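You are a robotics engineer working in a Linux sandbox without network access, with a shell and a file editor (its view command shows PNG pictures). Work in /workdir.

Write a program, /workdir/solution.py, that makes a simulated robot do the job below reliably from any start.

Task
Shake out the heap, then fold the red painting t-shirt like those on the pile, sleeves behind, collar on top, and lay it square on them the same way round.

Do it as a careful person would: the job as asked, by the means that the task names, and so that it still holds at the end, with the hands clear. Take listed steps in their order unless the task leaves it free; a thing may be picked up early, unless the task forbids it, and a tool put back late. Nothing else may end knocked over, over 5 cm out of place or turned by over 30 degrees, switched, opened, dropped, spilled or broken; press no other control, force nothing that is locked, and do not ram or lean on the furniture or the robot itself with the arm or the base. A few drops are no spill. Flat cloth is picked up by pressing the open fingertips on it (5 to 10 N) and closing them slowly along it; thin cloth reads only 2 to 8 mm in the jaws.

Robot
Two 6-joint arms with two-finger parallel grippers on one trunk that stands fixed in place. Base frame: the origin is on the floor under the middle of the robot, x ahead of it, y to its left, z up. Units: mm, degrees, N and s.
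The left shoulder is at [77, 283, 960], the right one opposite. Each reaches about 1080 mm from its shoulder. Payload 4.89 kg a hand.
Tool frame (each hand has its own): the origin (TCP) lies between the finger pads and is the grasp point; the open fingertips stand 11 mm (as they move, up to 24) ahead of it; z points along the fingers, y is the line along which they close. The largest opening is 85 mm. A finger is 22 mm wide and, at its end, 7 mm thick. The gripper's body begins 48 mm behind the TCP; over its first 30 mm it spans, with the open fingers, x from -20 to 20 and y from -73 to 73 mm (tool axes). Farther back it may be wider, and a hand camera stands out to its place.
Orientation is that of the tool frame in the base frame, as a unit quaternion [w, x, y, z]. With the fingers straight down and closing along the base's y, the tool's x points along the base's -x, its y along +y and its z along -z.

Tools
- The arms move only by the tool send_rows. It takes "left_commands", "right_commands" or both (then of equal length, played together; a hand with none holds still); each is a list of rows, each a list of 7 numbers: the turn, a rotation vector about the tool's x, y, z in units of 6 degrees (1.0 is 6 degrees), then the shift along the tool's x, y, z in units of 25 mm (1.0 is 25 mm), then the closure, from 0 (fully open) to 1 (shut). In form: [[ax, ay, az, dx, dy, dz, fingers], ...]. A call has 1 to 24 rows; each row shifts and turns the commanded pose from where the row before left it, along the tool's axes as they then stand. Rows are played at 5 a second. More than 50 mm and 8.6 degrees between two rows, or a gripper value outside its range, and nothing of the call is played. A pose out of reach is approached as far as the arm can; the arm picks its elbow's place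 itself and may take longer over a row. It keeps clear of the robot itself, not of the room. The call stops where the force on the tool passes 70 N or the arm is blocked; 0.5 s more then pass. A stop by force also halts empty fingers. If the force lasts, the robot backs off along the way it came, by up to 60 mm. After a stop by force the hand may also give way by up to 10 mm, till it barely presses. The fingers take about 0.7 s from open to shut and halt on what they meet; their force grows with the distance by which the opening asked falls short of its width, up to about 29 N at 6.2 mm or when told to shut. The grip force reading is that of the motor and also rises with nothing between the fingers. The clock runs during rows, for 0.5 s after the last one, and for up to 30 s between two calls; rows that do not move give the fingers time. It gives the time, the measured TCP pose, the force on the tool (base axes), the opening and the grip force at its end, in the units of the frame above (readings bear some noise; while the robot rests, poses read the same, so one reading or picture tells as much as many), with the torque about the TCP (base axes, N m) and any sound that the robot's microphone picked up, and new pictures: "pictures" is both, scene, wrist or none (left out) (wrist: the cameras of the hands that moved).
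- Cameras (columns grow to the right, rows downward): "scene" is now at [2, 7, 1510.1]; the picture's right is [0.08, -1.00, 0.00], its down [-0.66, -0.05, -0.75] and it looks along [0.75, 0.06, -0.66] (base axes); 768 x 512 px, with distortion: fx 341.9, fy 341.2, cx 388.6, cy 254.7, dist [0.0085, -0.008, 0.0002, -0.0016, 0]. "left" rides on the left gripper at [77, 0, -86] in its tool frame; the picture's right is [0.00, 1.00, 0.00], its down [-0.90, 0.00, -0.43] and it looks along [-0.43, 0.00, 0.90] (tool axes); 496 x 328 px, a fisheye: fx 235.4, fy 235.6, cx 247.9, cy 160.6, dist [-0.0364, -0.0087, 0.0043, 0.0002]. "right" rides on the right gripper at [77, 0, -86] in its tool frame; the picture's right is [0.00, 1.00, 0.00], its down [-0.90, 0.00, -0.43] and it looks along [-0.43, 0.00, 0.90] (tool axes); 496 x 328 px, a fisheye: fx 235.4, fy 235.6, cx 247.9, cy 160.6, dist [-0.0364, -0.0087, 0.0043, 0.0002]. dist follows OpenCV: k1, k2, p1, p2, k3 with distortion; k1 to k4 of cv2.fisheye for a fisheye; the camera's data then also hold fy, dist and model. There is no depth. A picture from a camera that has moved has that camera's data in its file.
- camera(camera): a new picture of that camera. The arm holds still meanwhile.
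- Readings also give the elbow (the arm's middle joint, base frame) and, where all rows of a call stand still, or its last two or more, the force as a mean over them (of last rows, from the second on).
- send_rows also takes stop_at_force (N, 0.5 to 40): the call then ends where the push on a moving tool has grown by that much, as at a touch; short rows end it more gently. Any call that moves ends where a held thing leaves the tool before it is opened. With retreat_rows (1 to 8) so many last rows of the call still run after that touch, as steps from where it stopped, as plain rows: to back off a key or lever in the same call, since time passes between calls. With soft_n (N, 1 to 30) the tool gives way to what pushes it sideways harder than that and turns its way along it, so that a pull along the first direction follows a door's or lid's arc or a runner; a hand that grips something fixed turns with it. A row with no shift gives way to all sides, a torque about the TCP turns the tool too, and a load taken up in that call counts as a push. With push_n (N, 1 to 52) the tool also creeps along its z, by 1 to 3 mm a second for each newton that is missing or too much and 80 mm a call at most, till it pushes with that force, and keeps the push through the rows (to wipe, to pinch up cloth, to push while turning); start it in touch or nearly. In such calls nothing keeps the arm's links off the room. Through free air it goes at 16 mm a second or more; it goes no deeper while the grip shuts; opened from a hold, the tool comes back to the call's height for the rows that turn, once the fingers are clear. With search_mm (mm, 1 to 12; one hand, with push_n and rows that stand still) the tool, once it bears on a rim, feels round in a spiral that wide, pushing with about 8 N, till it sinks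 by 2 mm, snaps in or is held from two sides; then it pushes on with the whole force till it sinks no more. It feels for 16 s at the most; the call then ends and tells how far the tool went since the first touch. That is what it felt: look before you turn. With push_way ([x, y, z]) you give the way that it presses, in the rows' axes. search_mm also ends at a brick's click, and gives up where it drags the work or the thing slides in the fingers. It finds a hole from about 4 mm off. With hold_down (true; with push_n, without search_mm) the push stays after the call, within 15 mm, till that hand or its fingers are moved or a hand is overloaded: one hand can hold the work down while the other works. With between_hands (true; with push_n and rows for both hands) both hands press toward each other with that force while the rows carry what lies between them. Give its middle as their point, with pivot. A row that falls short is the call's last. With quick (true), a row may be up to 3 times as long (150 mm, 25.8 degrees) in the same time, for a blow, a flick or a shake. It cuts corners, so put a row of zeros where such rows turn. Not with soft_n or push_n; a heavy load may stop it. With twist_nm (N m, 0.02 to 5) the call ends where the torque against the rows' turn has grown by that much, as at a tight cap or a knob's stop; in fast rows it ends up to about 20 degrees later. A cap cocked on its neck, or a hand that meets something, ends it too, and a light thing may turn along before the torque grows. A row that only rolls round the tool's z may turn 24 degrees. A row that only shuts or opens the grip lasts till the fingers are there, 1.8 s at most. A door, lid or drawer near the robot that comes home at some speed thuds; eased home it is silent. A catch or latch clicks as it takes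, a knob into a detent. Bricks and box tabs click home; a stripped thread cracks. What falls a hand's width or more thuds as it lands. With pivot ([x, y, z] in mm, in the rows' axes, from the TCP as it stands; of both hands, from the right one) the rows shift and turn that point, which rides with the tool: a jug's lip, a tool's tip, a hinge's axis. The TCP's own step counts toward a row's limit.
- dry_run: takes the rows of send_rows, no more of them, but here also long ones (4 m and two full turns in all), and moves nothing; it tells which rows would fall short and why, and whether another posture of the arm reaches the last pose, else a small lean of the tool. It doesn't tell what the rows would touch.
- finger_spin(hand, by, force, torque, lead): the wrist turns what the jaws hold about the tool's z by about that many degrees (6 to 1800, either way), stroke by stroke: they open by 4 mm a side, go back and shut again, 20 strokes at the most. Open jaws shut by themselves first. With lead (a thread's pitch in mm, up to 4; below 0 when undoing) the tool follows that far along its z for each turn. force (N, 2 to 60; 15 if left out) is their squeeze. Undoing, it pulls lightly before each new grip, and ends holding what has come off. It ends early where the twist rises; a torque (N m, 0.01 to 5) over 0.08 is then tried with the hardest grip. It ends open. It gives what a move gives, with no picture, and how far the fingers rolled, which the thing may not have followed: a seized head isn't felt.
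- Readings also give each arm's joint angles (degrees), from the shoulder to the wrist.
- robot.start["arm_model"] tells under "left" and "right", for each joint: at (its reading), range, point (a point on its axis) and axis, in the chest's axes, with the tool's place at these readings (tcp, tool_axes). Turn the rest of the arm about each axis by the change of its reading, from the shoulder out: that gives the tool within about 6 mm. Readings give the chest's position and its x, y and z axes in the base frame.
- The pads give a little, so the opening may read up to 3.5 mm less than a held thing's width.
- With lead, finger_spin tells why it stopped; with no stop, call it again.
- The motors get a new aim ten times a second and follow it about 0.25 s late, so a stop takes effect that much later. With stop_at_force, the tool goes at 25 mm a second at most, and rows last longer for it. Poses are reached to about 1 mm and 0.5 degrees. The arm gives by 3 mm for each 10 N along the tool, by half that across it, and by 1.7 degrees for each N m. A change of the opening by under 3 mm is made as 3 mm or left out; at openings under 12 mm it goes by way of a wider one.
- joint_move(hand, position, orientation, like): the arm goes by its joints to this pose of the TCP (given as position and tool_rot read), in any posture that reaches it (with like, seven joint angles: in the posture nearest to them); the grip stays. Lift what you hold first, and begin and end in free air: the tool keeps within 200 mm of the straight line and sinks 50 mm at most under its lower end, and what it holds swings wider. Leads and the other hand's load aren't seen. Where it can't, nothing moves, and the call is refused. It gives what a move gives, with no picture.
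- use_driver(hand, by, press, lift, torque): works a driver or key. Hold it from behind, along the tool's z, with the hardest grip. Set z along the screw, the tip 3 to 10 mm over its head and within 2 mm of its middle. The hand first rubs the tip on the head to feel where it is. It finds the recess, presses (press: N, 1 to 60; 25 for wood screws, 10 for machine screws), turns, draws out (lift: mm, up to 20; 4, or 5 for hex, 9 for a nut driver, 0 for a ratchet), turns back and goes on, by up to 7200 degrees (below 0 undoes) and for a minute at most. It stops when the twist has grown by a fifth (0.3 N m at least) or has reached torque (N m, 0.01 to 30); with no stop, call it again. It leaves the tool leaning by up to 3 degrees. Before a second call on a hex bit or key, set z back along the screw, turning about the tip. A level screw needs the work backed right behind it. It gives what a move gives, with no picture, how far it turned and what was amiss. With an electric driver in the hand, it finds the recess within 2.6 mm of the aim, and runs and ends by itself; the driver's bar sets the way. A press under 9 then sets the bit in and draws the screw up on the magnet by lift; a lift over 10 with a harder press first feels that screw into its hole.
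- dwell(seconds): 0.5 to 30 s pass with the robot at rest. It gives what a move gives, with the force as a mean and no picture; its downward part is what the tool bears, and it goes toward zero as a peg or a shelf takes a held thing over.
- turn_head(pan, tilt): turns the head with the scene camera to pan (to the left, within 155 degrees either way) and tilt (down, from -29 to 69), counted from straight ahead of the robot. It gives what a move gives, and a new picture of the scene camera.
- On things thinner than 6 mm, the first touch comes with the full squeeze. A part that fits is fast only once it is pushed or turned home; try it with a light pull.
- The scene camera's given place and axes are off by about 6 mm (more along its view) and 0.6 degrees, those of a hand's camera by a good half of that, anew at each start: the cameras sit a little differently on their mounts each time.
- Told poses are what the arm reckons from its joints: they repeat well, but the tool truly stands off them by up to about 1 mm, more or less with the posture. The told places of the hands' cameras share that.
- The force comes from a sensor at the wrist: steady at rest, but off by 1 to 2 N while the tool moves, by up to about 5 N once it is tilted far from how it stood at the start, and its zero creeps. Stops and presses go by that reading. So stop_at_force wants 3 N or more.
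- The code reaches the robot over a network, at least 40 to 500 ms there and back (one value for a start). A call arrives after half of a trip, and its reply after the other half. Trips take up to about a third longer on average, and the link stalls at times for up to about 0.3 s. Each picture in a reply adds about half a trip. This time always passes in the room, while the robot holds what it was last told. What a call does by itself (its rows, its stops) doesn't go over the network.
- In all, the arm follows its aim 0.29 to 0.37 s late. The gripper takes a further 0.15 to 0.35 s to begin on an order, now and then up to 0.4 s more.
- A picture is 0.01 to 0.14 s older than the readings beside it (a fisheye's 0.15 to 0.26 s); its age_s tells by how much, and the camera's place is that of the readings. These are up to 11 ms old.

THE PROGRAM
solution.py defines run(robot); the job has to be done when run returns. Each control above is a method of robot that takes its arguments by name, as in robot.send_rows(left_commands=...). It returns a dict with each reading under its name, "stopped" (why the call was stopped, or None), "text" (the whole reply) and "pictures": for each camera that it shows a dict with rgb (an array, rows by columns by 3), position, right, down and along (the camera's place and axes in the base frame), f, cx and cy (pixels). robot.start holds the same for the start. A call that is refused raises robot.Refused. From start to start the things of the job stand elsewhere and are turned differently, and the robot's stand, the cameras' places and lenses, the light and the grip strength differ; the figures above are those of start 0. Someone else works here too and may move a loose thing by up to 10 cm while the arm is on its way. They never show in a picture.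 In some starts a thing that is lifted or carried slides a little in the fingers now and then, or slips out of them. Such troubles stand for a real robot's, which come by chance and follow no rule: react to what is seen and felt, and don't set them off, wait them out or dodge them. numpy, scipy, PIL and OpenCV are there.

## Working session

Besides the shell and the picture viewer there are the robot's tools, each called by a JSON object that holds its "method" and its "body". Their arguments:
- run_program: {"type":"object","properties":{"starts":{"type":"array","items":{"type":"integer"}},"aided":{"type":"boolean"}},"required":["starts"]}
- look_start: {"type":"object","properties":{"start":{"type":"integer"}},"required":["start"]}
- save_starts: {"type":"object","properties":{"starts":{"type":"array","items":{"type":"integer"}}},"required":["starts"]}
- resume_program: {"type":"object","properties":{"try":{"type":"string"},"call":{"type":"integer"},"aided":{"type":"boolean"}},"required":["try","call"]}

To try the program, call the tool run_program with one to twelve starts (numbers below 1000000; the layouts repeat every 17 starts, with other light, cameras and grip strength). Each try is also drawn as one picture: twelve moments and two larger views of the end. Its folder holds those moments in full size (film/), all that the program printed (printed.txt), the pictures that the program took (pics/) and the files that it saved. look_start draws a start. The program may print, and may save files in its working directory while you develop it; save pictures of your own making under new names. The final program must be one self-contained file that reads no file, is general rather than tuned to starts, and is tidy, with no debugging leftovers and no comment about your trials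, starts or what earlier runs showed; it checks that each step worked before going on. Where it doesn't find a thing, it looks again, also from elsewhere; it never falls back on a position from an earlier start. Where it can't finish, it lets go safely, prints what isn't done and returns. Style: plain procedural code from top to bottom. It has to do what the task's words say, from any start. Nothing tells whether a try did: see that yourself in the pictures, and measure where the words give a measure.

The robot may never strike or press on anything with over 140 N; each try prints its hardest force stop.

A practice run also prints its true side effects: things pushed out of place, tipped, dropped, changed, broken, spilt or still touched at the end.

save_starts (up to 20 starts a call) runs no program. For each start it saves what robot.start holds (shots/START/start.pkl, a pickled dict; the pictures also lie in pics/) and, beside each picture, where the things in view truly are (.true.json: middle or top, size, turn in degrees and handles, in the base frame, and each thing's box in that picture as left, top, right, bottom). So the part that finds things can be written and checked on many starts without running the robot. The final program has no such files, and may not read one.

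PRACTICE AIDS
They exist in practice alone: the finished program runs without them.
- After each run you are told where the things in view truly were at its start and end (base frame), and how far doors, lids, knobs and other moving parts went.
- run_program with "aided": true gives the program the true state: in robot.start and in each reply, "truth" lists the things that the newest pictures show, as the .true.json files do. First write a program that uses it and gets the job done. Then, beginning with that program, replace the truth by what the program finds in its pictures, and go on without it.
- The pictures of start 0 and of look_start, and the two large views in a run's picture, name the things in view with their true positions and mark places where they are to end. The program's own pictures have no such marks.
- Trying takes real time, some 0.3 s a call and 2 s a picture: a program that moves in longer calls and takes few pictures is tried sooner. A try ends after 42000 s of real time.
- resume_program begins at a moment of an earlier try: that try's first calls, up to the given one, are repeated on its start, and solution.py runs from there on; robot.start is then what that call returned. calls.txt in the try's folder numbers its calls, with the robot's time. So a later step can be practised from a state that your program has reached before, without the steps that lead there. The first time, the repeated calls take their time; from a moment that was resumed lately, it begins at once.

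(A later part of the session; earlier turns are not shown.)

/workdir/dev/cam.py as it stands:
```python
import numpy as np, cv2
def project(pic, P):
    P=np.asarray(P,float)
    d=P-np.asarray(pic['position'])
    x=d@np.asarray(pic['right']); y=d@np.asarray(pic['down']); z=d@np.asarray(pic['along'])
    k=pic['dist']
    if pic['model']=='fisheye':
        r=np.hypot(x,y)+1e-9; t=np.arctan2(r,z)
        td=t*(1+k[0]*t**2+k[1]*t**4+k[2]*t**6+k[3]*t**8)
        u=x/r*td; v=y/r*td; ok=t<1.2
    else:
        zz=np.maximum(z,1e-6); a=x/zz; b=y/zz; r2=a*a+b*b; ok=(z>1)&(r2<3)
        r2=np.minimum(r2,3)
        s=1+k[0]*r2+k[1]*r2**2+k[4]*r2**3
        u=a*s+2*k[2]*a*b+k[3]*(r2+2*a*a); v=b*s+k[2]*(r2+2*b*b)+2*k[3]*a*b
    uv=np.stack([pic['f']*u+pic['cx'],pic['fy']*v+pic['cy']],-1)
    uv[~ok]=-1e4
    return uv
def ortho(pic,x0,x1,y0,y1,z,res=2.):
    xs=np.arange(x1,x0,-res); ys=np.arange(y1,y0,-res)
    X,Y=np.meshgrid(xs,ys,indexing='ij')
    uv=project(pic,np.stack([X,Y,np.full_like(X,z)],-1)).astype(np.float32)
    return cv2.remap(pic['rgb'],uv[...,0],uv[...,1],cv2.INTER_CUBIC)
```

```bash
cd /workdir/dev; cat ov.py kv.py; ls ../runs | tail -30; cut -c1-230 ../runs/012_start77/log.txt | grep '^#' | head -120
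```

```text
# usage: ov.py run cols width level spec starts...   spec: comma list of tag.i[:cam] or call numbers ; ortho top views in table frame
import sys,glob,pickle,cv2,numpy as np,re,mont
from cam import project
def files(run,s): return sorted(glob.glob(f'/workdir/runs/{run}_start{s}/k*.pkl'))
def top(r,level,cam=None,box=(-60,600,-20,600),res=1.5,centre=None):
    a,o,w=r['frame']; c,s_=np.cos(np.radians(a)),np.sin(np.radians(a))
    xs=np.arange(box[1],box[0],-res); ys=np.arange(box[3],box[2],-res); X,Y=np.meshgrid(xs,ys,indexing='ij')
    P=np.stack([o[0]+c*X-s_*Y,o[1]+s_*X+c*Y,np.full_like(X,738.+level)],-1)
    best=None
    for h,pic in r['pictures'].items():
        if (cam and h!=cam) or (not cam and h=='scene'): continue
        uv=project(pic,P).astype(np.float32); im=cv2.remap(pic['rgb'],uv[...,0],uv[...,1],cv2.INTER_CUBIC)
        d=np.linalg.norm(P-pic['position'],axis=-1)+1e4*((uv[...,1]>215)&(h!='scene')|(uv[...,1]<0)|(uv[...,0]<0))
        if best is None: best,bd=im,d
        else: m=d<bd; best[m]=im[m]; bd=np.minimum(bd,d)
    return best
def pick(run,s,sp):
    fs=files(run,s)
    if sp.isdigit(): f=[x for x in fs if int(x.split('/k')[-1][:3])==int(sp)]; return f[0] if f else None
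    t,i=(sp.split('.')+['0'])[:2]; f=[x for x in fs if x.endswith(f'_{t}.pkl')]
    try: return f[int(i)]
    except IndexError: return None
def label(im,t):
    cv2.putText(im,t,(4,14),0,0.5,(0,0,0),3); cv2.putText(im,t,(4,14),0,0.5,(0,255,255),1); return im
if __name__=='__main__':
    a=sys.argv[1:]; box=(-60,620,-40,600)
    if a[0].startswith('b='): box=[int(v) for v in a.pop(0)[2:].split(',')]
    run,cols,w,level,spec=a[:5]; starts=a[5:] or [re.search(r'start(\d+)',f).group(1) for f in sorted(glob.glob(f'/workdir/runs/{run}_start*'))]
    ims=[]
    for s in starts:
        for sp in spec.split(','):
            t=sp.split(':'); f=pick(run,s,t[0])
            im=top(pickle.load(open(f,'rb')),float(level),t[1] if len(t)>1 else None,box) if f else None
            if im is None: im=np.zeros((box[1]-box[0],box[3]-box[2],3),np.uint8)
            im=cv2.resize(im[:,:,::-1],(int(w),int(int(w)*im.shape[0]/im.shape[1])),interpolation=cv2.INTER_AREA)
            ims.append(label(im,f'{s} {sp}'))
    mont.mont(ims,int(cols),int(w))
import sys,glob,pickle,cv2,numpy as np,re,mont
# usage: kv.py run cols width tag:cam[,tag:cam...] starts...
from cam import *
def load(run,s,tag,i=0):
    f=sorted(glob.glob(f'/workdir/runs/{run}_start{s}/k*_{tag}.pkl'))
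    return pickle.load(open(f[i],'rb')) if len(f)>i and f else None
def redcrop(im,pad=40,asp=1.0):
    f=im.astype(int); m=((f[...,0]>1.6*f[...,1])&(f[...,0]>40)).astype(np.uint8)
    n,lab,st,_=cv2.connectedComponentsWithStats(m)
    if n<2: return im
    x,y,w,h,_=st[1+np.argmax(st[1:,4])]; s=max(w,h)+2*pad; cx,cy=x+w//2,y+h//2
    return cv2.getRectSubPix(im,(int(s),int(s)),(float(cx),float(cy)))
if __name__=='__main__':
    run,cols,w,spec=sys.argv[1:5]; starts=sys.argv[5:] or [re.search(r'start(\d+)',f).group(1) for f in sorted(glob.glob(f'/workdir/runs/{run}_start*'))]
    ims=[]
    for s in starts:
        for sp in spec.split(','):
            t=sp.split(':'); i=0
            if '.' in t[0]: t[0],i=t[0].split('.'); i=int(i)
            r=load(run,s,t[0],i)
            if r is None or t[1] not in r['pictures']: ims.append(np.zeros((10,15,3),np.uint8)); continue
            im=r['pictures'][t[1]]['rgb']
            if len(t)>2: im=redcrop(im,25)
            im=cv2.resize(im[:,:,::-1],(int(w),int(int(w)*im.shape[0]/im.shape[1])),interpolation=cv2.INTER_CUBIC)
            cv2.putText(im,f'{s} {sp}',(4,14),0,0.5,(0,0,0),3); cv2.putText(im,f'{s} {sp}',(4,14),0,0.5,(0,255,255),1)
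            ims.append(im)
    mont.mont(ims,int(cols),int(w))
008_start48
009_start17
009_start28
009_start30
009_start39
010_start17
011_start51
011_start53
011_start55
011_start56
011_start57
011_start59
011_start60
011_start61
011_start62
011_start64
011_start65
011_start67
012_start68
012_start69
012_start71
012_start72
012_start73
012_start75
012_start76
012_start77
012_start78
012_start79
012_start82
012_start84
#1 start send1 real 4 sim 1.8 l:[201, 384, 306] g85.2 f0.0 F[1, 0, 0] r:[194, -74, 303] g85.2 f0.0 F[0, 0, 0]  
#2 start send6 real 12 sim 3.7 l:[219, 593, 300] g85.2 f0.1 F[0, 0, 0] r:[176, -230, 270] g85.2 f0.0 F[0, 0, 1]  
#3 start send5 real 19 sim 6.3 l:[244, 446, 50] g0.0 f24.1 F[1, 0, 0] r:[176, -230, 270] g85.2 f0.1 F[0, 0, 0]  
#4 start send12 real 26 sim 8.5 l:[244, 446, 24] g0.0 f24.3 F[0, 0, 1] r:[176, -230, 270] g85.2 f0.0 F[0, 0, 0] STOP stopped in row 8 (left hand): the force on the tool changed by as much as was asked; the commanded pose now lies 
#5 start send6 real 32 sim 10.5 l:[184, 680, 91] g0.0 f24.4 F[0, 0, 0] r:[176, -230, 272] g85.2 f0.0 F[0, 0, 0]  
#6 start send12 real 43 sim 13.0 l:[184, 680, 63] g0.0 f32.5 F[-2, 1, 6] r:[176, -230, 272] g85.2 f0.0 F[1, 0, 0] STOP stopped in row 10 (left hand): the force on the tool changed by as much as was asked; the commanded pose now li
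#7 start send5 real 54 sim 14.8 l:[183, 622, 298] g85.2 f0.1 F[1, 0, -1] r:[177, -230, 270] g85.2 f0.1 F[0, 0, 0]  
#8 heap send6 real 62 sim 17.2 l:[353, 197, 244] g85.2 f0.0 F[-1, 0, -1] r:[177, -230, 270] g85.2 f0.1 F[0, -1, 1]  
#9 heap send5 real 69 sim 19.1 l:[467, 171, 138] g60.5 f0.1 F[-1, 0, -1] r:[176, -229, 269] g85.2 f0.0 F[0, 0, 0]  
#10 heap send4 real 117 sim 20.7 l:[486, 163, 28] g60.5 f0.2 F[0, 1, 0] r:[176, -230, 269] g85.2 f0.0 F[0, 0, 0]  
#11 heap send1P real 340 sim 23.3 l:[487, 163, 31] g7.2 f29.4 F[1, 2, 8] r:[176, -229, 270] g85.2 f0.1 F[-1, 0, 0]  
#12 heap send15 real 542 sim 27.6 l:[242, 261, 586] g7.2 f29.4 F[0, 1, -2] r:[176, -230, 269] g85.2 f0.1 F[0, 0, 0]  
#13 rope send20 real 783 sim 33.4 l:[136, 28, 39] g7.2 f29.6 F[1, 1, 0] r:[176, -230, 269] g85.2 f0.0 F[0, 0, 0]  
#14 rope send13 real 864 sim 38.3 l:[279, 430, 310] g85.2 f0.0 F[0, -1, 0] r:[282, 154, 309] g85.2 f0.0 F[0, 0, 0]  
#15 rope send4 real 869 sim 39.9 l:[331, 435, 140] g50.5 f0.0 F[0, 0, 0] r:[100, 1, 141] g50.5 f0.1 F[0, 0, 0]  
#16 rope send4 real 888 sim 41.6 l:[323, 426, 30] g50.5 f0.0 F[0, 0, 0] r:[100, 1, 30] g50.0 f0.1 F[0, 0, 0]  
#17 rope send1P real 1262 sim 47.3 l:[323, 426, 29] g4.0 f14.1 F[0, 1, 6] r:[100, 1, 27] g0.0 f34.9 F[-1, -1, 7]  
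#18 rope send4 real 1512 sim 49.7 l:[323, 426, 29] g4.0 f13.8 F[1, 1, 6] r:[103, 8, 140] g62.0 f0.1 F[0, -1, 0]  
#19 rope send4 real 1628 sim 51.3 l:[323, 426, 29] g4.0 f13.9 F[0, 1, 7] r:[102, 8, 27] g62.0 f0.0 F[0, -1, 1]  
#20 rope send1P real 1890 sim 57.0 l:[323, 426, 29] g4.0 f13.7 F[0, 1, 6] r:[105, 5, 28] g5.2 f4.1 F[1, -7, 8]  
#21 diag send22 real 2004 sim 62.2 l:[110, 458, 35] g4.0 f13.8 F[1, 0, 0] r:[108, 75, 35] g3.2 f43.0 F[1, 0, 0]  
#22 diag send7 real 2038 sim 65.0 l:[311, 403, 308] g85.2 f0.0 F[0, 0, 0] r:[311, 129, 308] g85.2 f0.1 F[0, -1, 0]  
#23 diag send7 real 2045 sim 68.2 l:[428, 353, 139] g50.5 f0.0 F[0, 1, 0] r:[110, 55, 139] g50.5 f0.0 F[0, 0, 0]  
#24 diag send4 real 2058 sim 69.8 l:[423, 336, 30] g50.5 f0.1 F[0, 0, -1] r:[109, 54, 30] g50.5 f0.1 F[0, -1, 1]  
#25 diag send1P real 2173 sim 75.6 l:[424, 336, 29] g4.0 f7.2 F[1, 0, 6] r:[109, 54, 26] g1.5 f42.6 F[-1, 0, 6]  
#26 swing send22 real 2291 sim 81.0 l:[110, 459, 35] g4.0 f6.7 F[1, 0, 0] r:[110, 73, 36] g1.5 f42.7 F[1, -1, 0]  
#27 swing send23 real 2410 sim 86.4 l:[110, 457, 34] g4.0 f6.8 F[1, -1, 0] r:[110, 72, 33] g1.5 f43.3 F[0, 0, 0]  
#28 swing send24 real 2565 sim 92.3 l:[110, 457, 33] g4.0 f5.9 F[1, 1, 1] r:[110, 73, 34] g1.5 f42.6 F[1, -1, 0]  
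#29 swing send22 real 2670 sim 97.5 l:[110, 458, 34] g3.5 f4.9 F[1, 0, 0] r:[110, 72, 34] g1.5 f42.8 F[0, -1, 1]  
#30 swing send23 real 2796 sim 103.0 l:[110, 457, 33] g2.5 f42.6 F[1, 0, 0] r:[110, 73, 34] g1.5 f42.9 F[1, -1, 0]  
#31 swing send21 real 2904 sim 108.0 l:[110, 457, 34] g2.5 f43.0 F[0, 0, 0] r:[110, 73, 34] g1.5 f42.6 F[1, 0, 1]  
#32 swing send23 real 3015 sim 113.7 l:[110, 458, 34] g2.5 f43.2 F[0, 0, 1] r:[110, 72, 34] g1.5 f43.1 F[0, -1, 1]  
#33 swing send19 real 3108 sim 118.4 l:[110, 458, 33] g2.5 f42.9 F[0, 0, 0] r:[110, 73, 34] g1.5 f42.9 F[1, 0, 1]  
#34 swing send24 real 3224 sim 124.1 l:[110, 457, 33] g2.5 f42.6 F[1, 0, 0] r:[110, 73, 33] g1.5 f42.7 F[1, 0, 0]  
#35 swing send23 real 3338 sim 129.7 l:[110, 457, 34] g2.5 f42.6 F[0, -1, 0] r:[110, 73, 34] g1.5 f43.2 F[1, 0, 0]  
#36 sleeves send12 real 3376 sim 133.5 l:[310, 403, 309] g85.2 f0.0 F[-1, 0, 0] r:[310, 127, 309] g85.2 f0.0 F[0, -1, -1]  
#37 sleeves send4 real 3381 sim 135.5 l:[472, 427, 138] g45.2 f0.1 F[0, 0, -1] r:[471, 115, 137] g45.2 f0.1 F[0, -1, 0]  
#38 sleeves send3 real 3389 sim 136.9 l:[459, 420, 28] g45.2 f0.1 F[0, 0, 0] r:[467, 119, 28] g45.2 f0.0 F[0, 0, 0]  
#39 sleeves send1P real 3457 sim 140.3 l:[459, 419, 29] g3.5 f35.4 F[-1, 0, 7] r:[467, 120, 29] g3.2 f42.4 F[-1, 0, 6]  
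#40 flat send17 real 3534 sim 144.4 l:[92, 438, 531] g3.5 f35.2 F[1, 0, -1] r:[91, 139, 531] g3.2 f42.4 F[1, 0, -1]  
#41 flat send16 real 3651 sim 148.4 l:[610, 443, 35] g3.5 f34.5 F[0, 0, 0] r:[608, 139, 33] g3.2 f42.4 F[1, 0, 0]  
#42 flat send7 real 3702 sim 151.4 l:[400, 427, 309] g85.2 f0.1 F[0, 0, 0] r:[401, 152, 309] g85.2 f0.0 F[1, 0, 0]  
#43 sleeveR send6 real 3709 sim 153.5 l:[361, 620, 300] g85.2 f0.2 F[0, 0, -1] r:[297, 81, 139] g40.5 f0.0 F[0, 0, 0]  
#44 sleeveR send3 real 3725 sim 154.9 l:[361, 620, 300] g85.2 f0.2 F[1, 0, -1] r:[299, 89, 29] g40.5 f0.3 F[0, -1, 4]  
#45 sleeveR send1P real 3770 sim 156.4 l:[361, 620, 300] g85.2 f0.0 F[1, 0, -1] r:[299, 91, 30] g4.0 f42.6 F[1, 0, 6]  
#46 sleeveR send20 real 3919 sim 161.8 l:[397, 426, 309] g85.2 f0.0 F[0, 1, -1] r:[398, 149, 311] g85.2 f0.1 F[0, 0, 0]  
#47 hemR send6 real 3926 sim 163.9 l:[358, 609, 299] g85.2 f0.1 F[0, -1, -1] r:[570, 134, 136] g45.2 f0.1 F[0, 0, 1]  
#48 hemR send3 real 3937 sim 165.3 l:[357, 609, 299] g85.2 f0.1 F[0, 0, -1] r:[575, 133, 28] g45.2 f0.1 F[0, -1, 0]  
#49 hemR send1P real 3984 sim 167.5 l:[357, 609, 299] g85.2 f0.1 F[0, 0, 0] r:[576, 134, 29] g4.0 f39.6 F[0, 1, 6]  
#50 hemR send20 real 4078 sim 173.0 l:[398, 425, 309] g85.2 f0.0 F[-1, 1, 0] r:[398, 150, 310] g85.2 f0.0 F[1, 0, 0]  
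#51 sleeveL send6 real 4084 sim 175.1 l:[359, 780, 299] g85.2 f0.1 F[0, 0, -1] r:[300, 500, 137] g40.5 f0.0 F[0, -1, 0]  
#52 sleeveL send3 real 4098 sim 176.7 l:[360, 780, 299] g85.2 f0.0 F[0, 0, -1] r:[304, 483, 29] g40.5 f0.0 F[0, 0, 1]  
#53 sleeveL send1P real 4134 sim 178.4 l:[360, 780, 299] g85.2 f0.1 F[0, 0, -1] r:[305, 482, 31] g3.5 f42.9 F[1, -1, 7]  
#54 sleeveL send20 real 4244 sim 183.8 l:[396, 426, 311] g85.2 f0.1 F[0, 0, -1] r:[398, 150, 309] g84.8 f0.2 F[0, 0, 0]  
#55 hemL send6 real 4251 sim 185.9 l:[355, 725, 297] g85.2 f0.1 F[0, 0, -1] r:[572, 436, 136] g44.8 f0.0 F[0, 0, 0]  
#56 hemL send3 real 4263 sim 187.3 l:[356, 724, 298] g85.2 f0.0 F[0, 0, -1] r:[587, 439, 28] g44.8 f0.0 F[1, -1, 0]  
#57 hemL send1P real 4302 sim 189.5 l:[355, 724, 298] g85.2 f0.0 F[0, 0, -1] r:[588, 438, 29] g3.5 f43.0 F[0, -2, 7]  
#58 hemL send20 real 4386 sim 194.9 l:[399, 425, 309] g85.2 f0.0 F[-1, 1, -1] r:[399, 150, 309] g84.8 f0.2 F[1, 0, 0]  
#59 half send4 real 4393 sim 196.5 l:[198, 403, 142] g52.5 f0.1 F[0, 1, -1] r:[194, 189, 142] g52.0 f0.0 F[1, 0, 0]  
#60 half send4 real 4422 sim 198.2 l:[196, 389, 32] g52.5 f0.1 F[0, 2, 0] r:[196, 208, 33] g52.0 f0.0 F[0, 0, -1]  
#61 half send1P real 4645 sim 203.9 l:[197, 388, 31] g2.0 f43.3 F[-2, 2, 7] r:[197, 209, 31] g6.5 f11.2 F[1, -1, 7]  
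#62 half send22 real 4790 sim 209.9 l:[450, 307, 281] g84.8 f0.1 F[1, -1, 0] r:[177, -231, 270] g85.2 f0.0 F[0, 0, 0]  
#63 fetch send5 real 4797 sim 212.2 l:[182, 622, 300] g84.8 f0.1 F[1, 0, -1] r:[177, -230, 271] g85.2 f0.0 F[1, 0, 0]  
#64 fetch send23 real 4820 sim 217.8 l:[243, 382, 16] g84.8 f0.0 F[0, 2, 0] r:[177, -230, 271] g85.2 f0.2 F[1, 0, 0]  
#65 fetch send8 real 4828 sim 220.2 l:[252, 207, 300] g84.8 f0.1 F[1, 0, 0] r:[176, -230, 270] g85.2 f0.0 F[1, 0, 1]  
#66 draw send6 real 4836 sim 223.4 l:[438, 385, 147] g54.8 f0.0 F[0, 1, 0] r:[451, 184, 147] g55.2 f0.0 F[0, 0, 1]  
#67 draw send3 real 4868 sim 225.8 l:[438, 371, 39] g54.8 f0.0 F[0, 0, -1] r:[453, 194, 38] g55.2 f0.4 F[1, 0, 0]  
#68 draw send1P real 4967 sim 227.9 l:[438, 371, 36] g6.8 f42.8 F[-1, 2, 6] r:[454, 194, 38] g6.0 f34.5 F[0, -1, 6]  
#69 draw send15 real 5119 sim 231.7 l:[152, 355, 85] g6.8 f43.1 F[1, -2, 0] r:[159, 163, 86] g5.5 f34.0 F[0, 2, 0]  
#70 laid send9 real 5210 sim 235.5 l:[250, 208, 329] g85.2 f0.0 F[0, 0, 0] r:[176, -230, 271] g84.8 f0.0 F[0, 0, 0]  
#71 fin came0 real 5211 sim 235.5 l:[250, 208, 329] g85.2 f0.0 F[0, 0, 0] r:[176, -230, 271] g84.8 f0.0 F[0, 0, 0]  taken
#72 return send4 real 5215 sim 237.2 l:[253, 165, 256] g85.2 f0.0 F[1, 1, 0] r:[176, -231, 271] g84.8 f0.2 F[1, 0, 0]  
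#73 return send24 real 5296 sim 242.8 l:[191, 561, 15] g85.2 f1.2 F[-1, -2, 2] r:[176, -230, 271] g84.8 f0.1 F[1, 0, 0]  
#74 return send13 real 5338 sim 246.2 l:[231, 614, 300] g85.2 f0.1 F[0, 0, -1] r:[176, -231, 271] g84.8 f0.0 F[0, 0, 0]  
#75 return send14 real 5395 sim 249.8 l:[304, 635, 15] g85.2 f0.2 F[2, 0, 0] r:[176, -230, 271] g84.8 f0.1 F[0, 0, 0]  
#76 return send9 real 5413 sim 252.5 l:[183, 623, 300] g85.2 f0.0 F[0, 0, -1] r:[177, -230, 270] g84.8 f0.0 F[0, 0, 1]  
#77 fin came0 real 5415 sim 252.5 l:[183, 623, 300] g85.2 f0.0 F[0, 0, -1] r:[177, -230, 270] g84.8 f0.0 F[0, 0, 1]  taken
```

```bash
cd /workdir/dev; python3 ov.py b=60,720,0,600 012 6 320 8 flat.-1,sleeveR.-1,hemR.-1,sleeveL.-1,hemL.-1,half.-1 69 75 77 78 84; ls -la /tmp/m.png
```

```text
-rw-r--r-- 1 agent agent 4100553 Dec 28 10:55 /tmp/m.png
```

View /tmp/m.png

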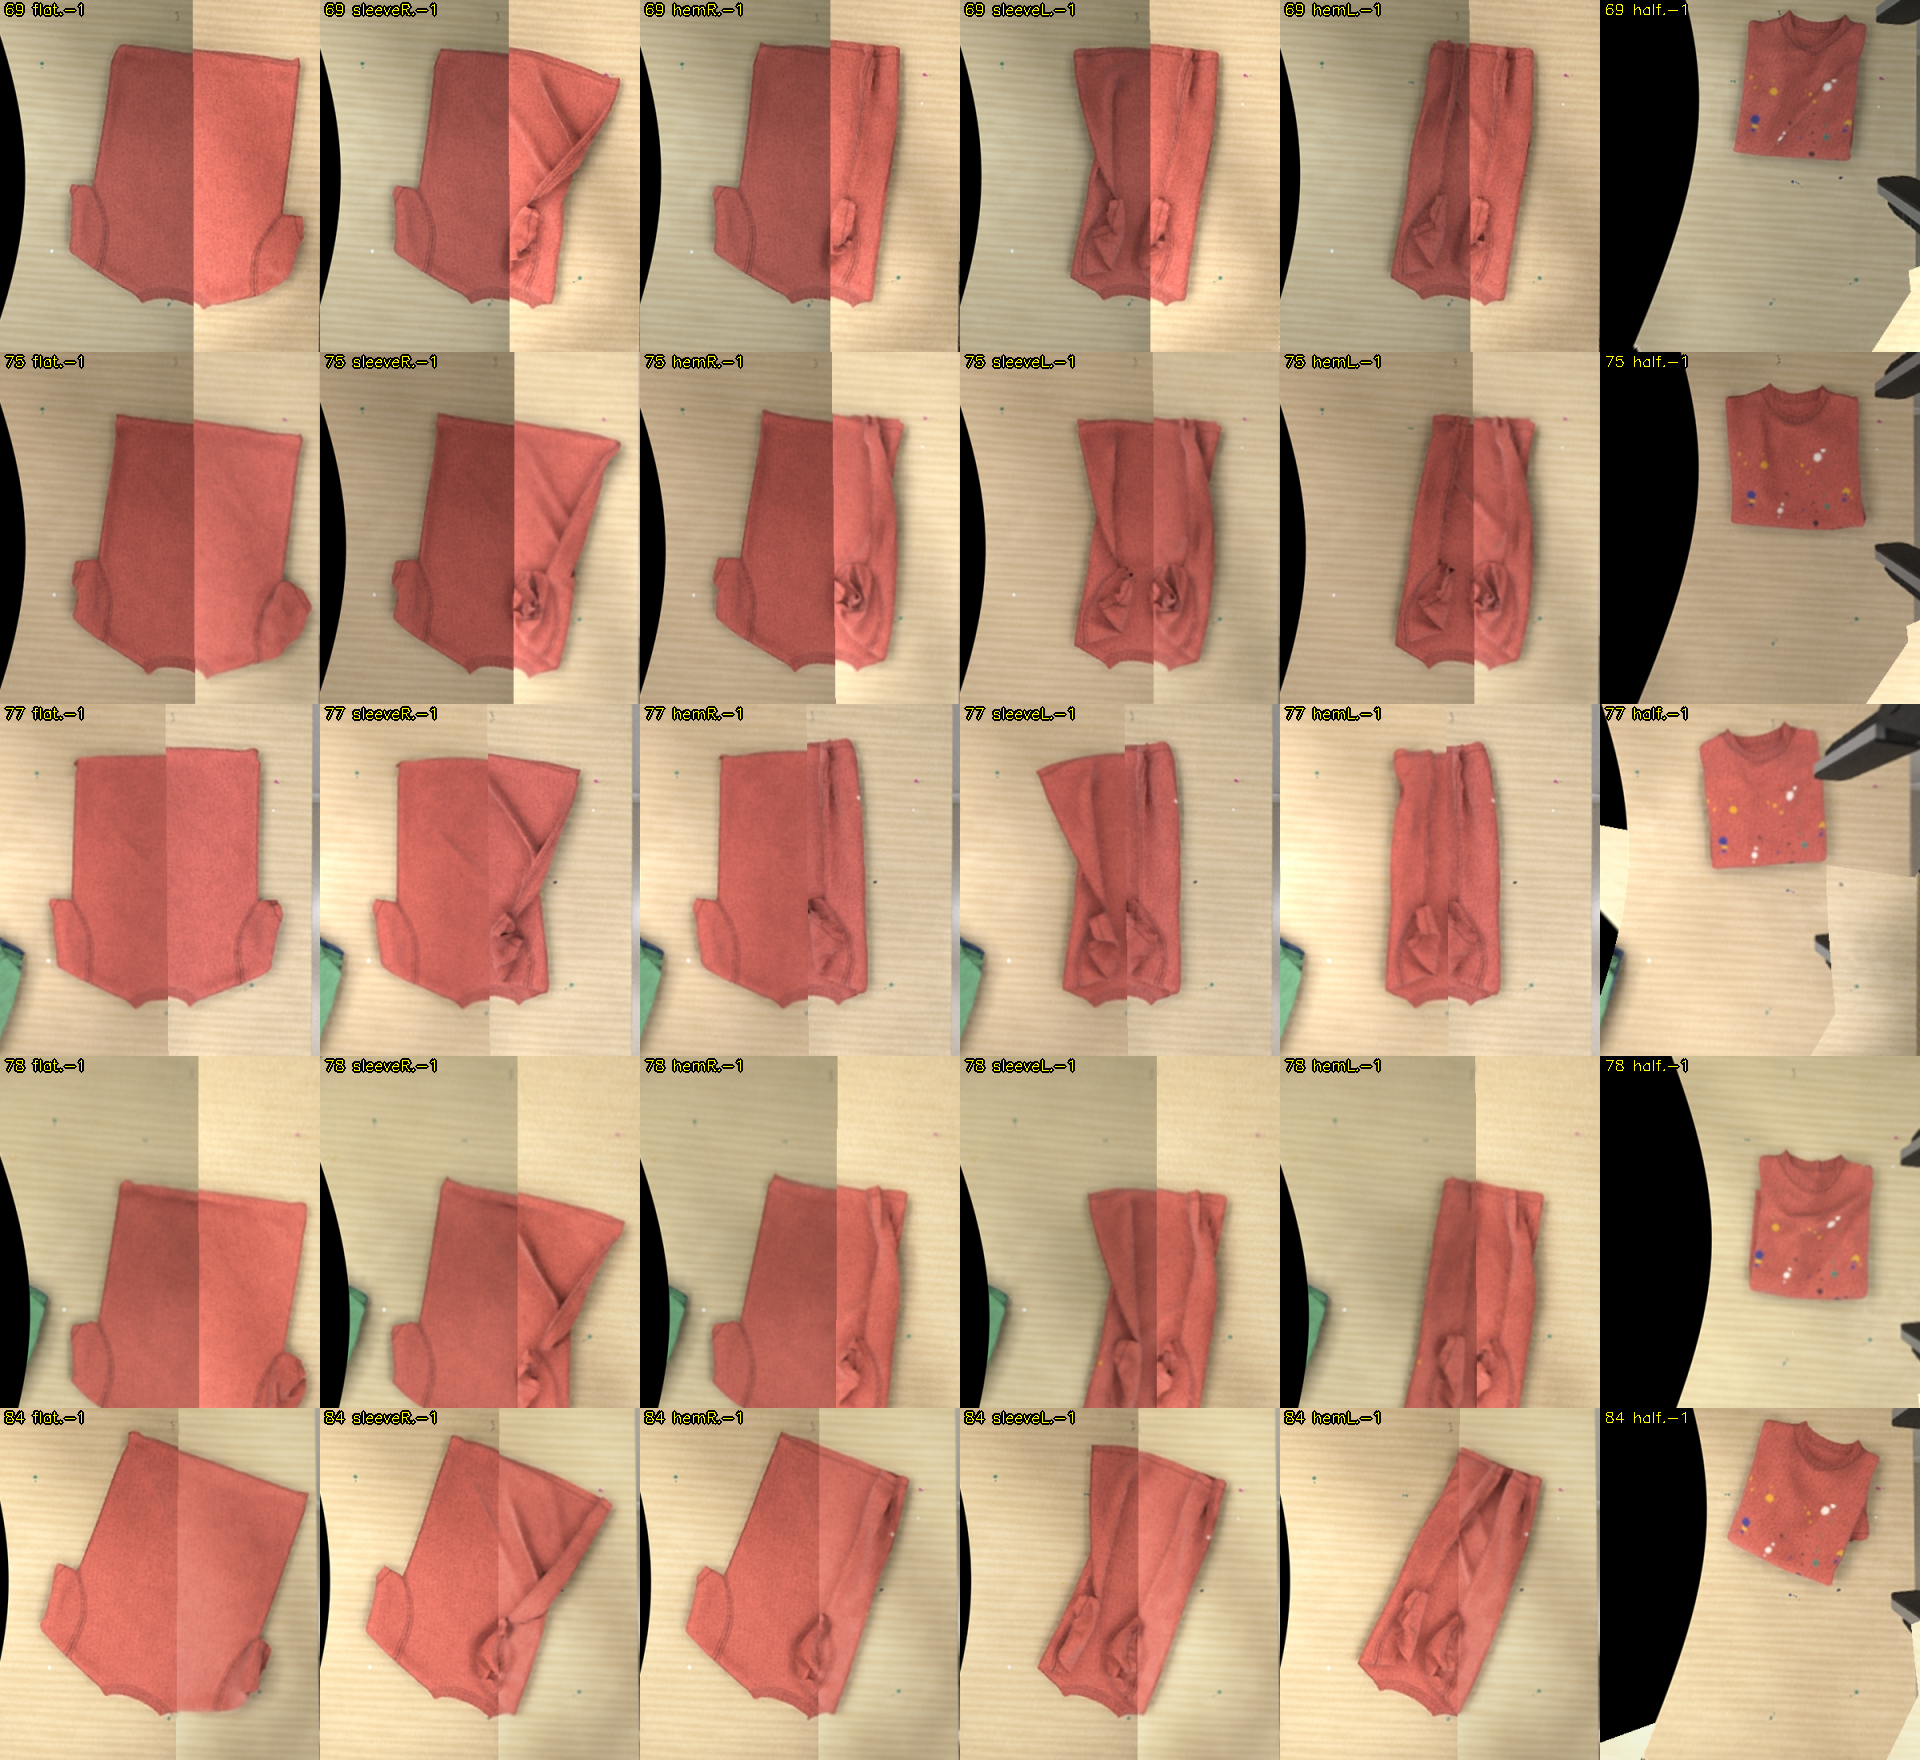

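```bash
cd /workdir/runs; for s in 69 78 75 77 84; do echo == $s; grep -A1 -E '^#[0-9]+ (lay[12]|flat) ' 012_start$s/log.txt | grep -E '^   T|^#' | cut -c1-150 | sed 's/ l:.*//' ; done; cd ../dev; python3 kv.py 012 4 450 lay2.-1:scene:c,lay1.-1:scene:c,flat.0:scene:c 69 78 77 84 2>&1 | tail -1
```

```text
== 69
#36 lay2 send13 real 3955 sim 129.3
#37 lay2 send21 real 4094 sim 134.2
   T [[619, 363, 8], [581, 52, 16], [248, 89, 3], [368, 357, 3]] neck [203, 282, 4] open 0.75 top 31.0
#38 flat send18 real 4188 sim 138.6
   T [[103, 434, 503], [64, 121, 511], [67, 105, 121], [82, 474, 136]] neck [71, 293, 58] open 0.11 top 523.0
#39 flat send16 real 4281 sim 142.6
#40 flat send7 real 4329 sim 145.9
   T [[632, 362, 4], [600, 38, 7], [236, 87, 3], [292, 415, 3]] neck [159, 271, 4] open 0.92 top 27.0
== 78
#47 lay1 send14 real 4554 sim 186.6
#48 lay1 send12 real 4645 sim 190.0
   T [[483, 372, 19], [427, 26, 20], [67, 19, 3], [130, 417, 3]] neck [14, 271, 4] open 0.91 top 30.0
#49 flat send14 real 4739 sim 193.9
   T [[-34, 445, 513], [-87, 101, 515], [-75, 107, 132], [-37, 451, 133]] neck [-101, 281, 66] open 0.11 top 525.0
#50 flat send16 real 4829 sim 198.3
#51 flat send7 real 4864 sim 201.9
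   T [[488, 368, 11], [435, 30, 4], [100, 28, 3], [150, 422, 3]] neck [11, 271, 4] open 0.92 top 31.0
== 75
#37 flat send17 real 3986 sim 132.6
   T [[73, 446, 505], [32, 118, 523], [34, 84, 143], [89, 444, 123]] neck [26, 276, 60] open 0.12 top 526.0
#38 flat send16 real 4083 sim 136.7
#39 flat send7 real 4117 sim 140.1
   T [[602, 373, 4], [563, 35, 13], [215, 43, 3], [258, 417, 3]] neck [123, 262, 4] open 0.92 top 35.0
== 77
#40 flat send17 real 3534 sim 144.4
   T [[92, 462, 505], [103, 122, 513], [93, 100, 141], [95, 450, 136]] neck [85, 284, 68] open 0.12 top 528.0
#41 flat send16 real 3651 sim 148.4
#42 flat send7 real 3702 sim 151.4
   T [[617, 462, 6], [626, 112, 6], [281, 123, 6], [289, 456, 3]] neck [171, 293, 4] open 0.91 top 27.0
== 84
#36 flat send17 real 3617 sim 125.8
   T [[166, 541, 509], [51, 212, 512], [51, 205, 125], [186, 537, 128]] neck [96, 376, 58] open 0.11 top 525.0
#37 flat send16 real 3734 sim 129.7
#38 flat send7 real 3786 sim 132.8
   T [[667, 358, 9], [560, 24, 10], [195, 143, 3], [326, 463, 3]] neck [174, 343, 4] open 0.93 top 47.0
```

View /tmp/m.png

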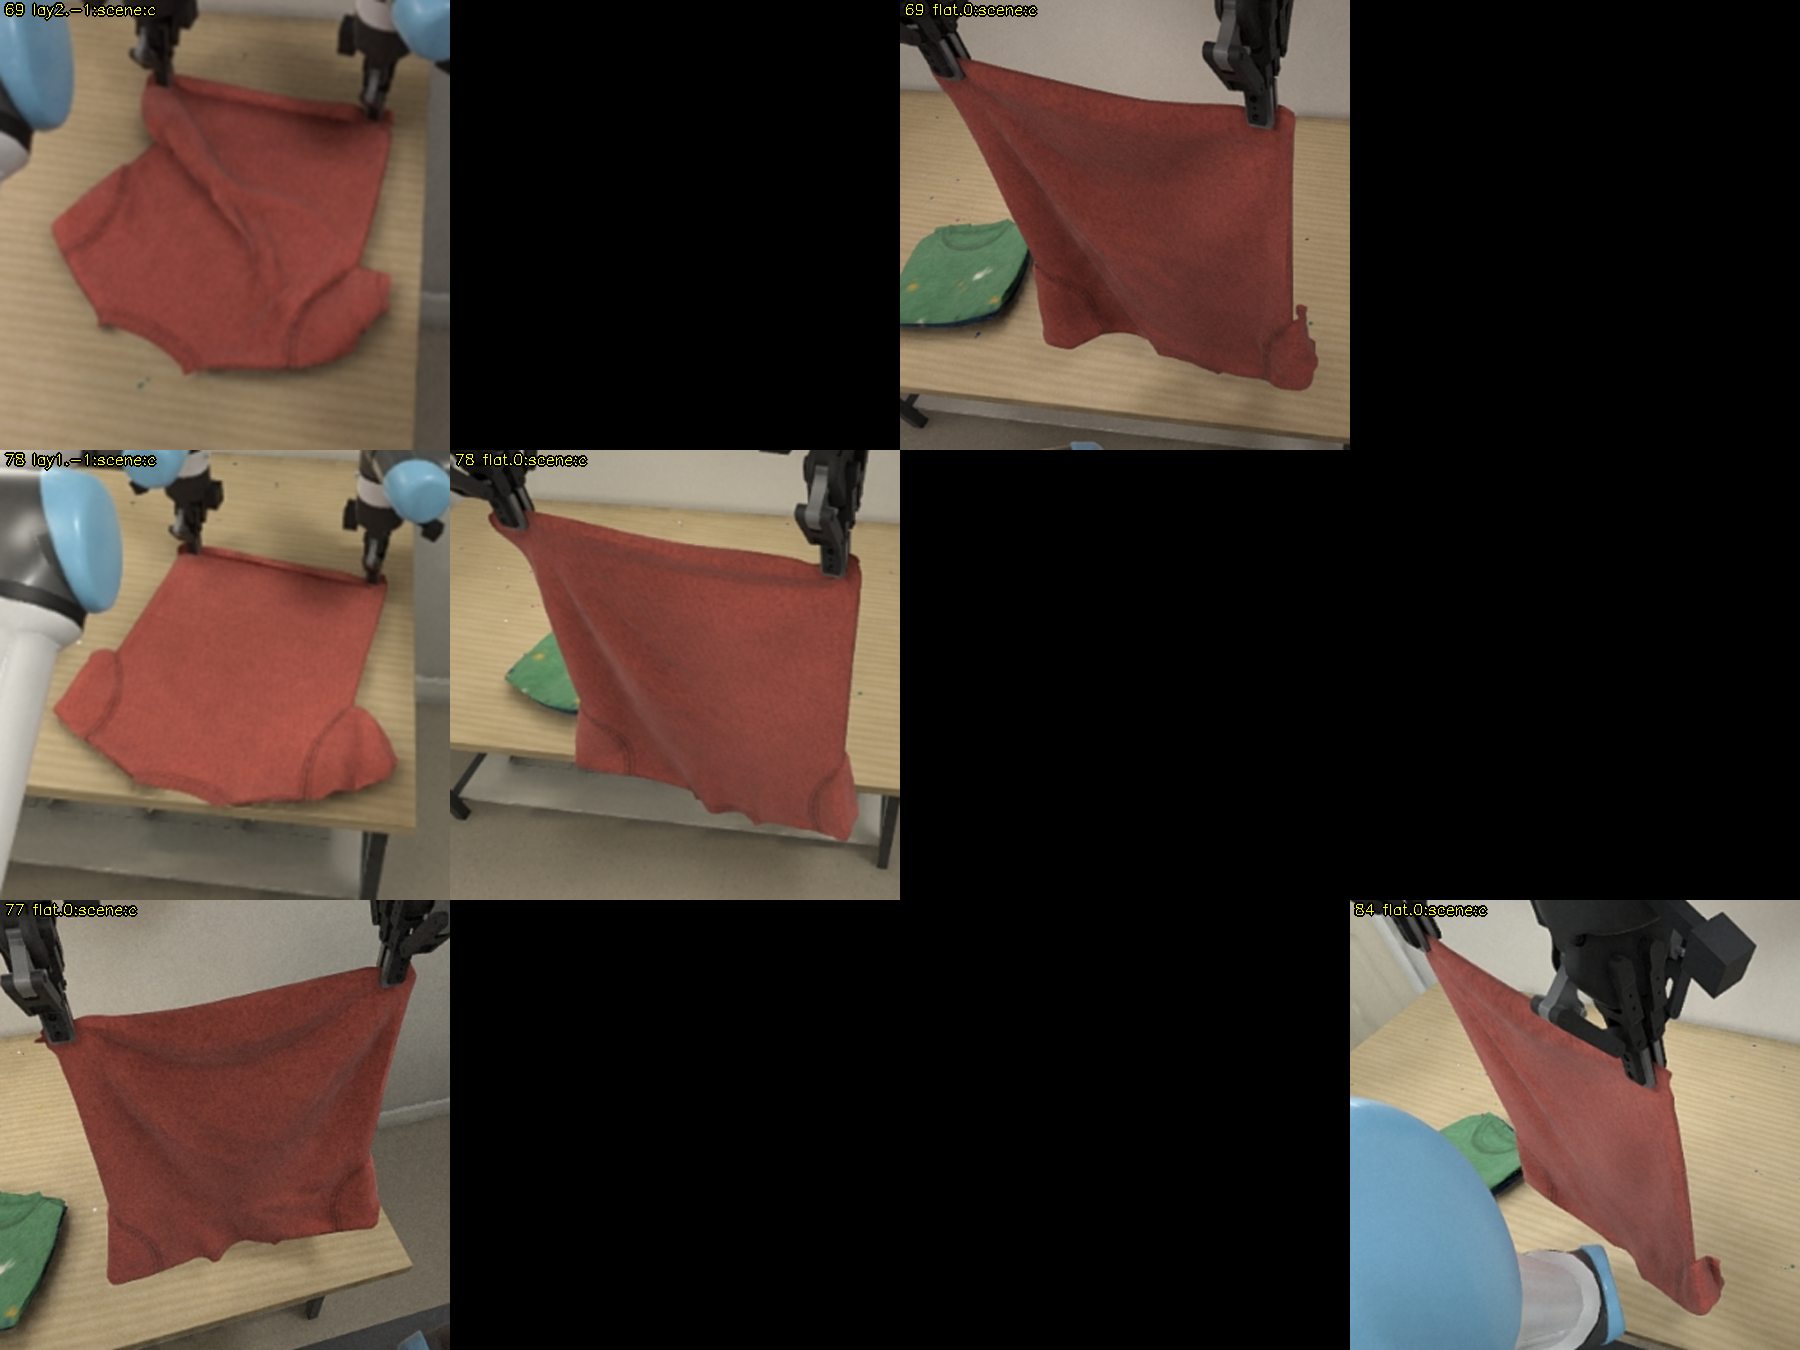

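```bash
cd /workdir/runs; for s in 69 75 77 78 84; do echo == $s; grep -A2 -E '^shape' 012_start$s/log.txt | grep -v '^--' | cut -c1-170; done; cd ../dev; python3 ov.py b=120,720,60,520 012 5 380 12 hemL.-1,half.0,half.-1 84 69 77 2>&1 | tail -1
```

```text
== 69
shape flat [155. 281.] -8.5 len 476 
     L [103, 147, 186, 201, 212, 217, 216, 216, 214, 210, 179, 179, 178, 178, 179, 179, 179, 179, 180, 180, 174, 174, 168] 
     R [-113, -165, -192, -219, -225, -225, -227, -226, -224, -217, -180, -180, -179, -179, -179, -179, -178, -177, -177, -175, -175, -174, -173]
shape strip [165. 289.] -9.1 len 478 
     L [102, 107, 110, 111, 110, 108, 107, 106, 105, 106, 104, 105, 105, 105, 106, 106, 106, 104, 102, 100, 98, 100, 103] 
     R [-106, -106, -105, -106, -106, -106, -107, -106, -106, -107, -107, -108, -108, -108, -108, -107, -106, -105, -101, -99, -97, -94, -91]
shape packet [429. 241.] -6.7 len 258 
     L [104, 103, 103, 102, 101, 101, 100, 103, 103, 103, 104, 104] 
     R [-104, -103, -103, -88, -100, -101, -100, -99, -99, -100, -104, -105]
== 75
shape flat [121. 270.] -7.9 len 472 
     L [103, 146, 183, 202, 215, 224, 224, 216, 214, 191, 173, 172, 172, 172, 172, 171, 171, 170, 170, 170, 170, 173, 174] 
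     R [-105, -147, -188, -204, -219, -224, -228, -232, -221, -192, -173, -172, -171, -172, -172, -171, -171, -171, -170, -170, -170, -170, -174]
shape strip [135. 266.] -5.6 len 469 
     L [106, 120, 119, 120, 119, 117, 115, 113, 110, 110, 110, 110, 109, 107, 107, 105, 101, 99, 97, 95, 92, 89, 91] 
     R [-105, -112, -115, -118, -119, -120, -120, -120, -120, -118, -116, -116, -112, -110, -106, -104, -98, -96, -91, -92, -92, -94, -96]
shape packet [390. 228.] 3.2 len 259 
     L [107, 120, 117, 116, 115, 116, 117, 117, 118, 117, 118, 119] 
     R [-122, -118, -116, -116, -116, -115, -114, -115, -118, -118, -119, -120]
== 77
shape flat [158. 290.] -0.4 len 480 
     L [102, 143, 189, 219, 229, 233, 235, 235, 234, 232, 186, 184, 182, 182, 182, 181, 181, 181, 181, 181, 181, 173, 171] 
     R [-86, -139, -209, -217, -217, -223, -227, -227, -222, -206, -180, -182, -180, -182, -182, -182, -181, -181, -181, -181, -179, -171, -171]
shape strip [162. 295.] -0.0 len 478 
     L [99, 105, 109, 119, 119, 117, 115, 113, 111, 111, 111, 109, 107, 107, 107, 105, 103, 99, 105, 107, 101, 89, 89] 
     R [-99, -105, -115, -115, -115, -115, -115, -115, -113, -111, -109, -109, -111, -111, -111, -109, -109, -107, -103, -93, -89, -87, -89]
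shape packet [421. 282.] 5.7 len 246 
     L [105, 105, 104, 102, 103, 104, 105, 105, 104, 105, 107, 102] 
     R [-100, -102, -103, -104, -104, -106, -106, -97, -98, -105, -106, -101]
== 78
shape flat [ -1. 266.] -8.4 len 470 
     L [100, 143, 182, 208, 219, 226, 229, 231, 231, 228, 182, 180, 179, 179, 178, 177, 177, 176, 176, 175, 175, 175, 176] 
     R [-115, -142, -181, -201, -221, -227, -227, -225, -207, -180, -177, -176, -177, -178, -179, -179, -178, -179, -176, -175, -174, -175, -176]
shape strip [  4. 264.] -8.4 len 479 
     L [108, 109, 107, 110, 110, 110, 108, 110, 109, 109, 110, 110, 109, 109, 108, 108, 107, 106, 102, 100, 97, 96, 97] 
     R [-109, -99, -101, -109, -109, -109, -110, -110, -110, -110, -109, -109, -112, -112, -112, -111, -109, -108, -102, -90, -88, -89, -89]
shape packet [271. 214.] -4.1 len 254 
     L [101, 103, 104, 106, 105, 105, 104, 103, 103, 96, 98, 101] 
     R [-107, -108, -105, -103, -104, -105, -103, -102, -102, -103, -105, -102]
== 84
shape flat [171. 347.] -19.7 len 474 
     L [108, 153, 194, 213, 212, 214, 215, 219, 223, 222, 181, 180, 180, 179, 178, 179, 179, 179, 179, 178, 178, 177, 174] 
     R [-117, -162, -184, -189, -207, -228, -224, -213, -212, -186, -182, -181, -180, -180, -180, -179, -179, -179, -178, -178, -177, -176, -175]
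shape strip [178. 362.] -23.0 len 470 
     L [97, 108, 108, 107, 107, 104, 103, 102, 102, 100, 101, 101, 100, 99, 98, 96, 93, 90, 87, 87, 88, 86, 88] 
     R [-99, -101, -104, -104, -104, -104, -104, -104, -104, -103, -102, -100, -98, -99, -98, -96, -95, -93, -88, -87, -83, -78, -74]
shape packet [426. 265.] -19.4 len 258 
     L [101, 104, 104, 103, 102, 103, 99, 105, 106, 108, 109, 110] 
     R [-101, -100, -99, -104, -130, -134, -127, -116, -111, -108, -105, -107]
```

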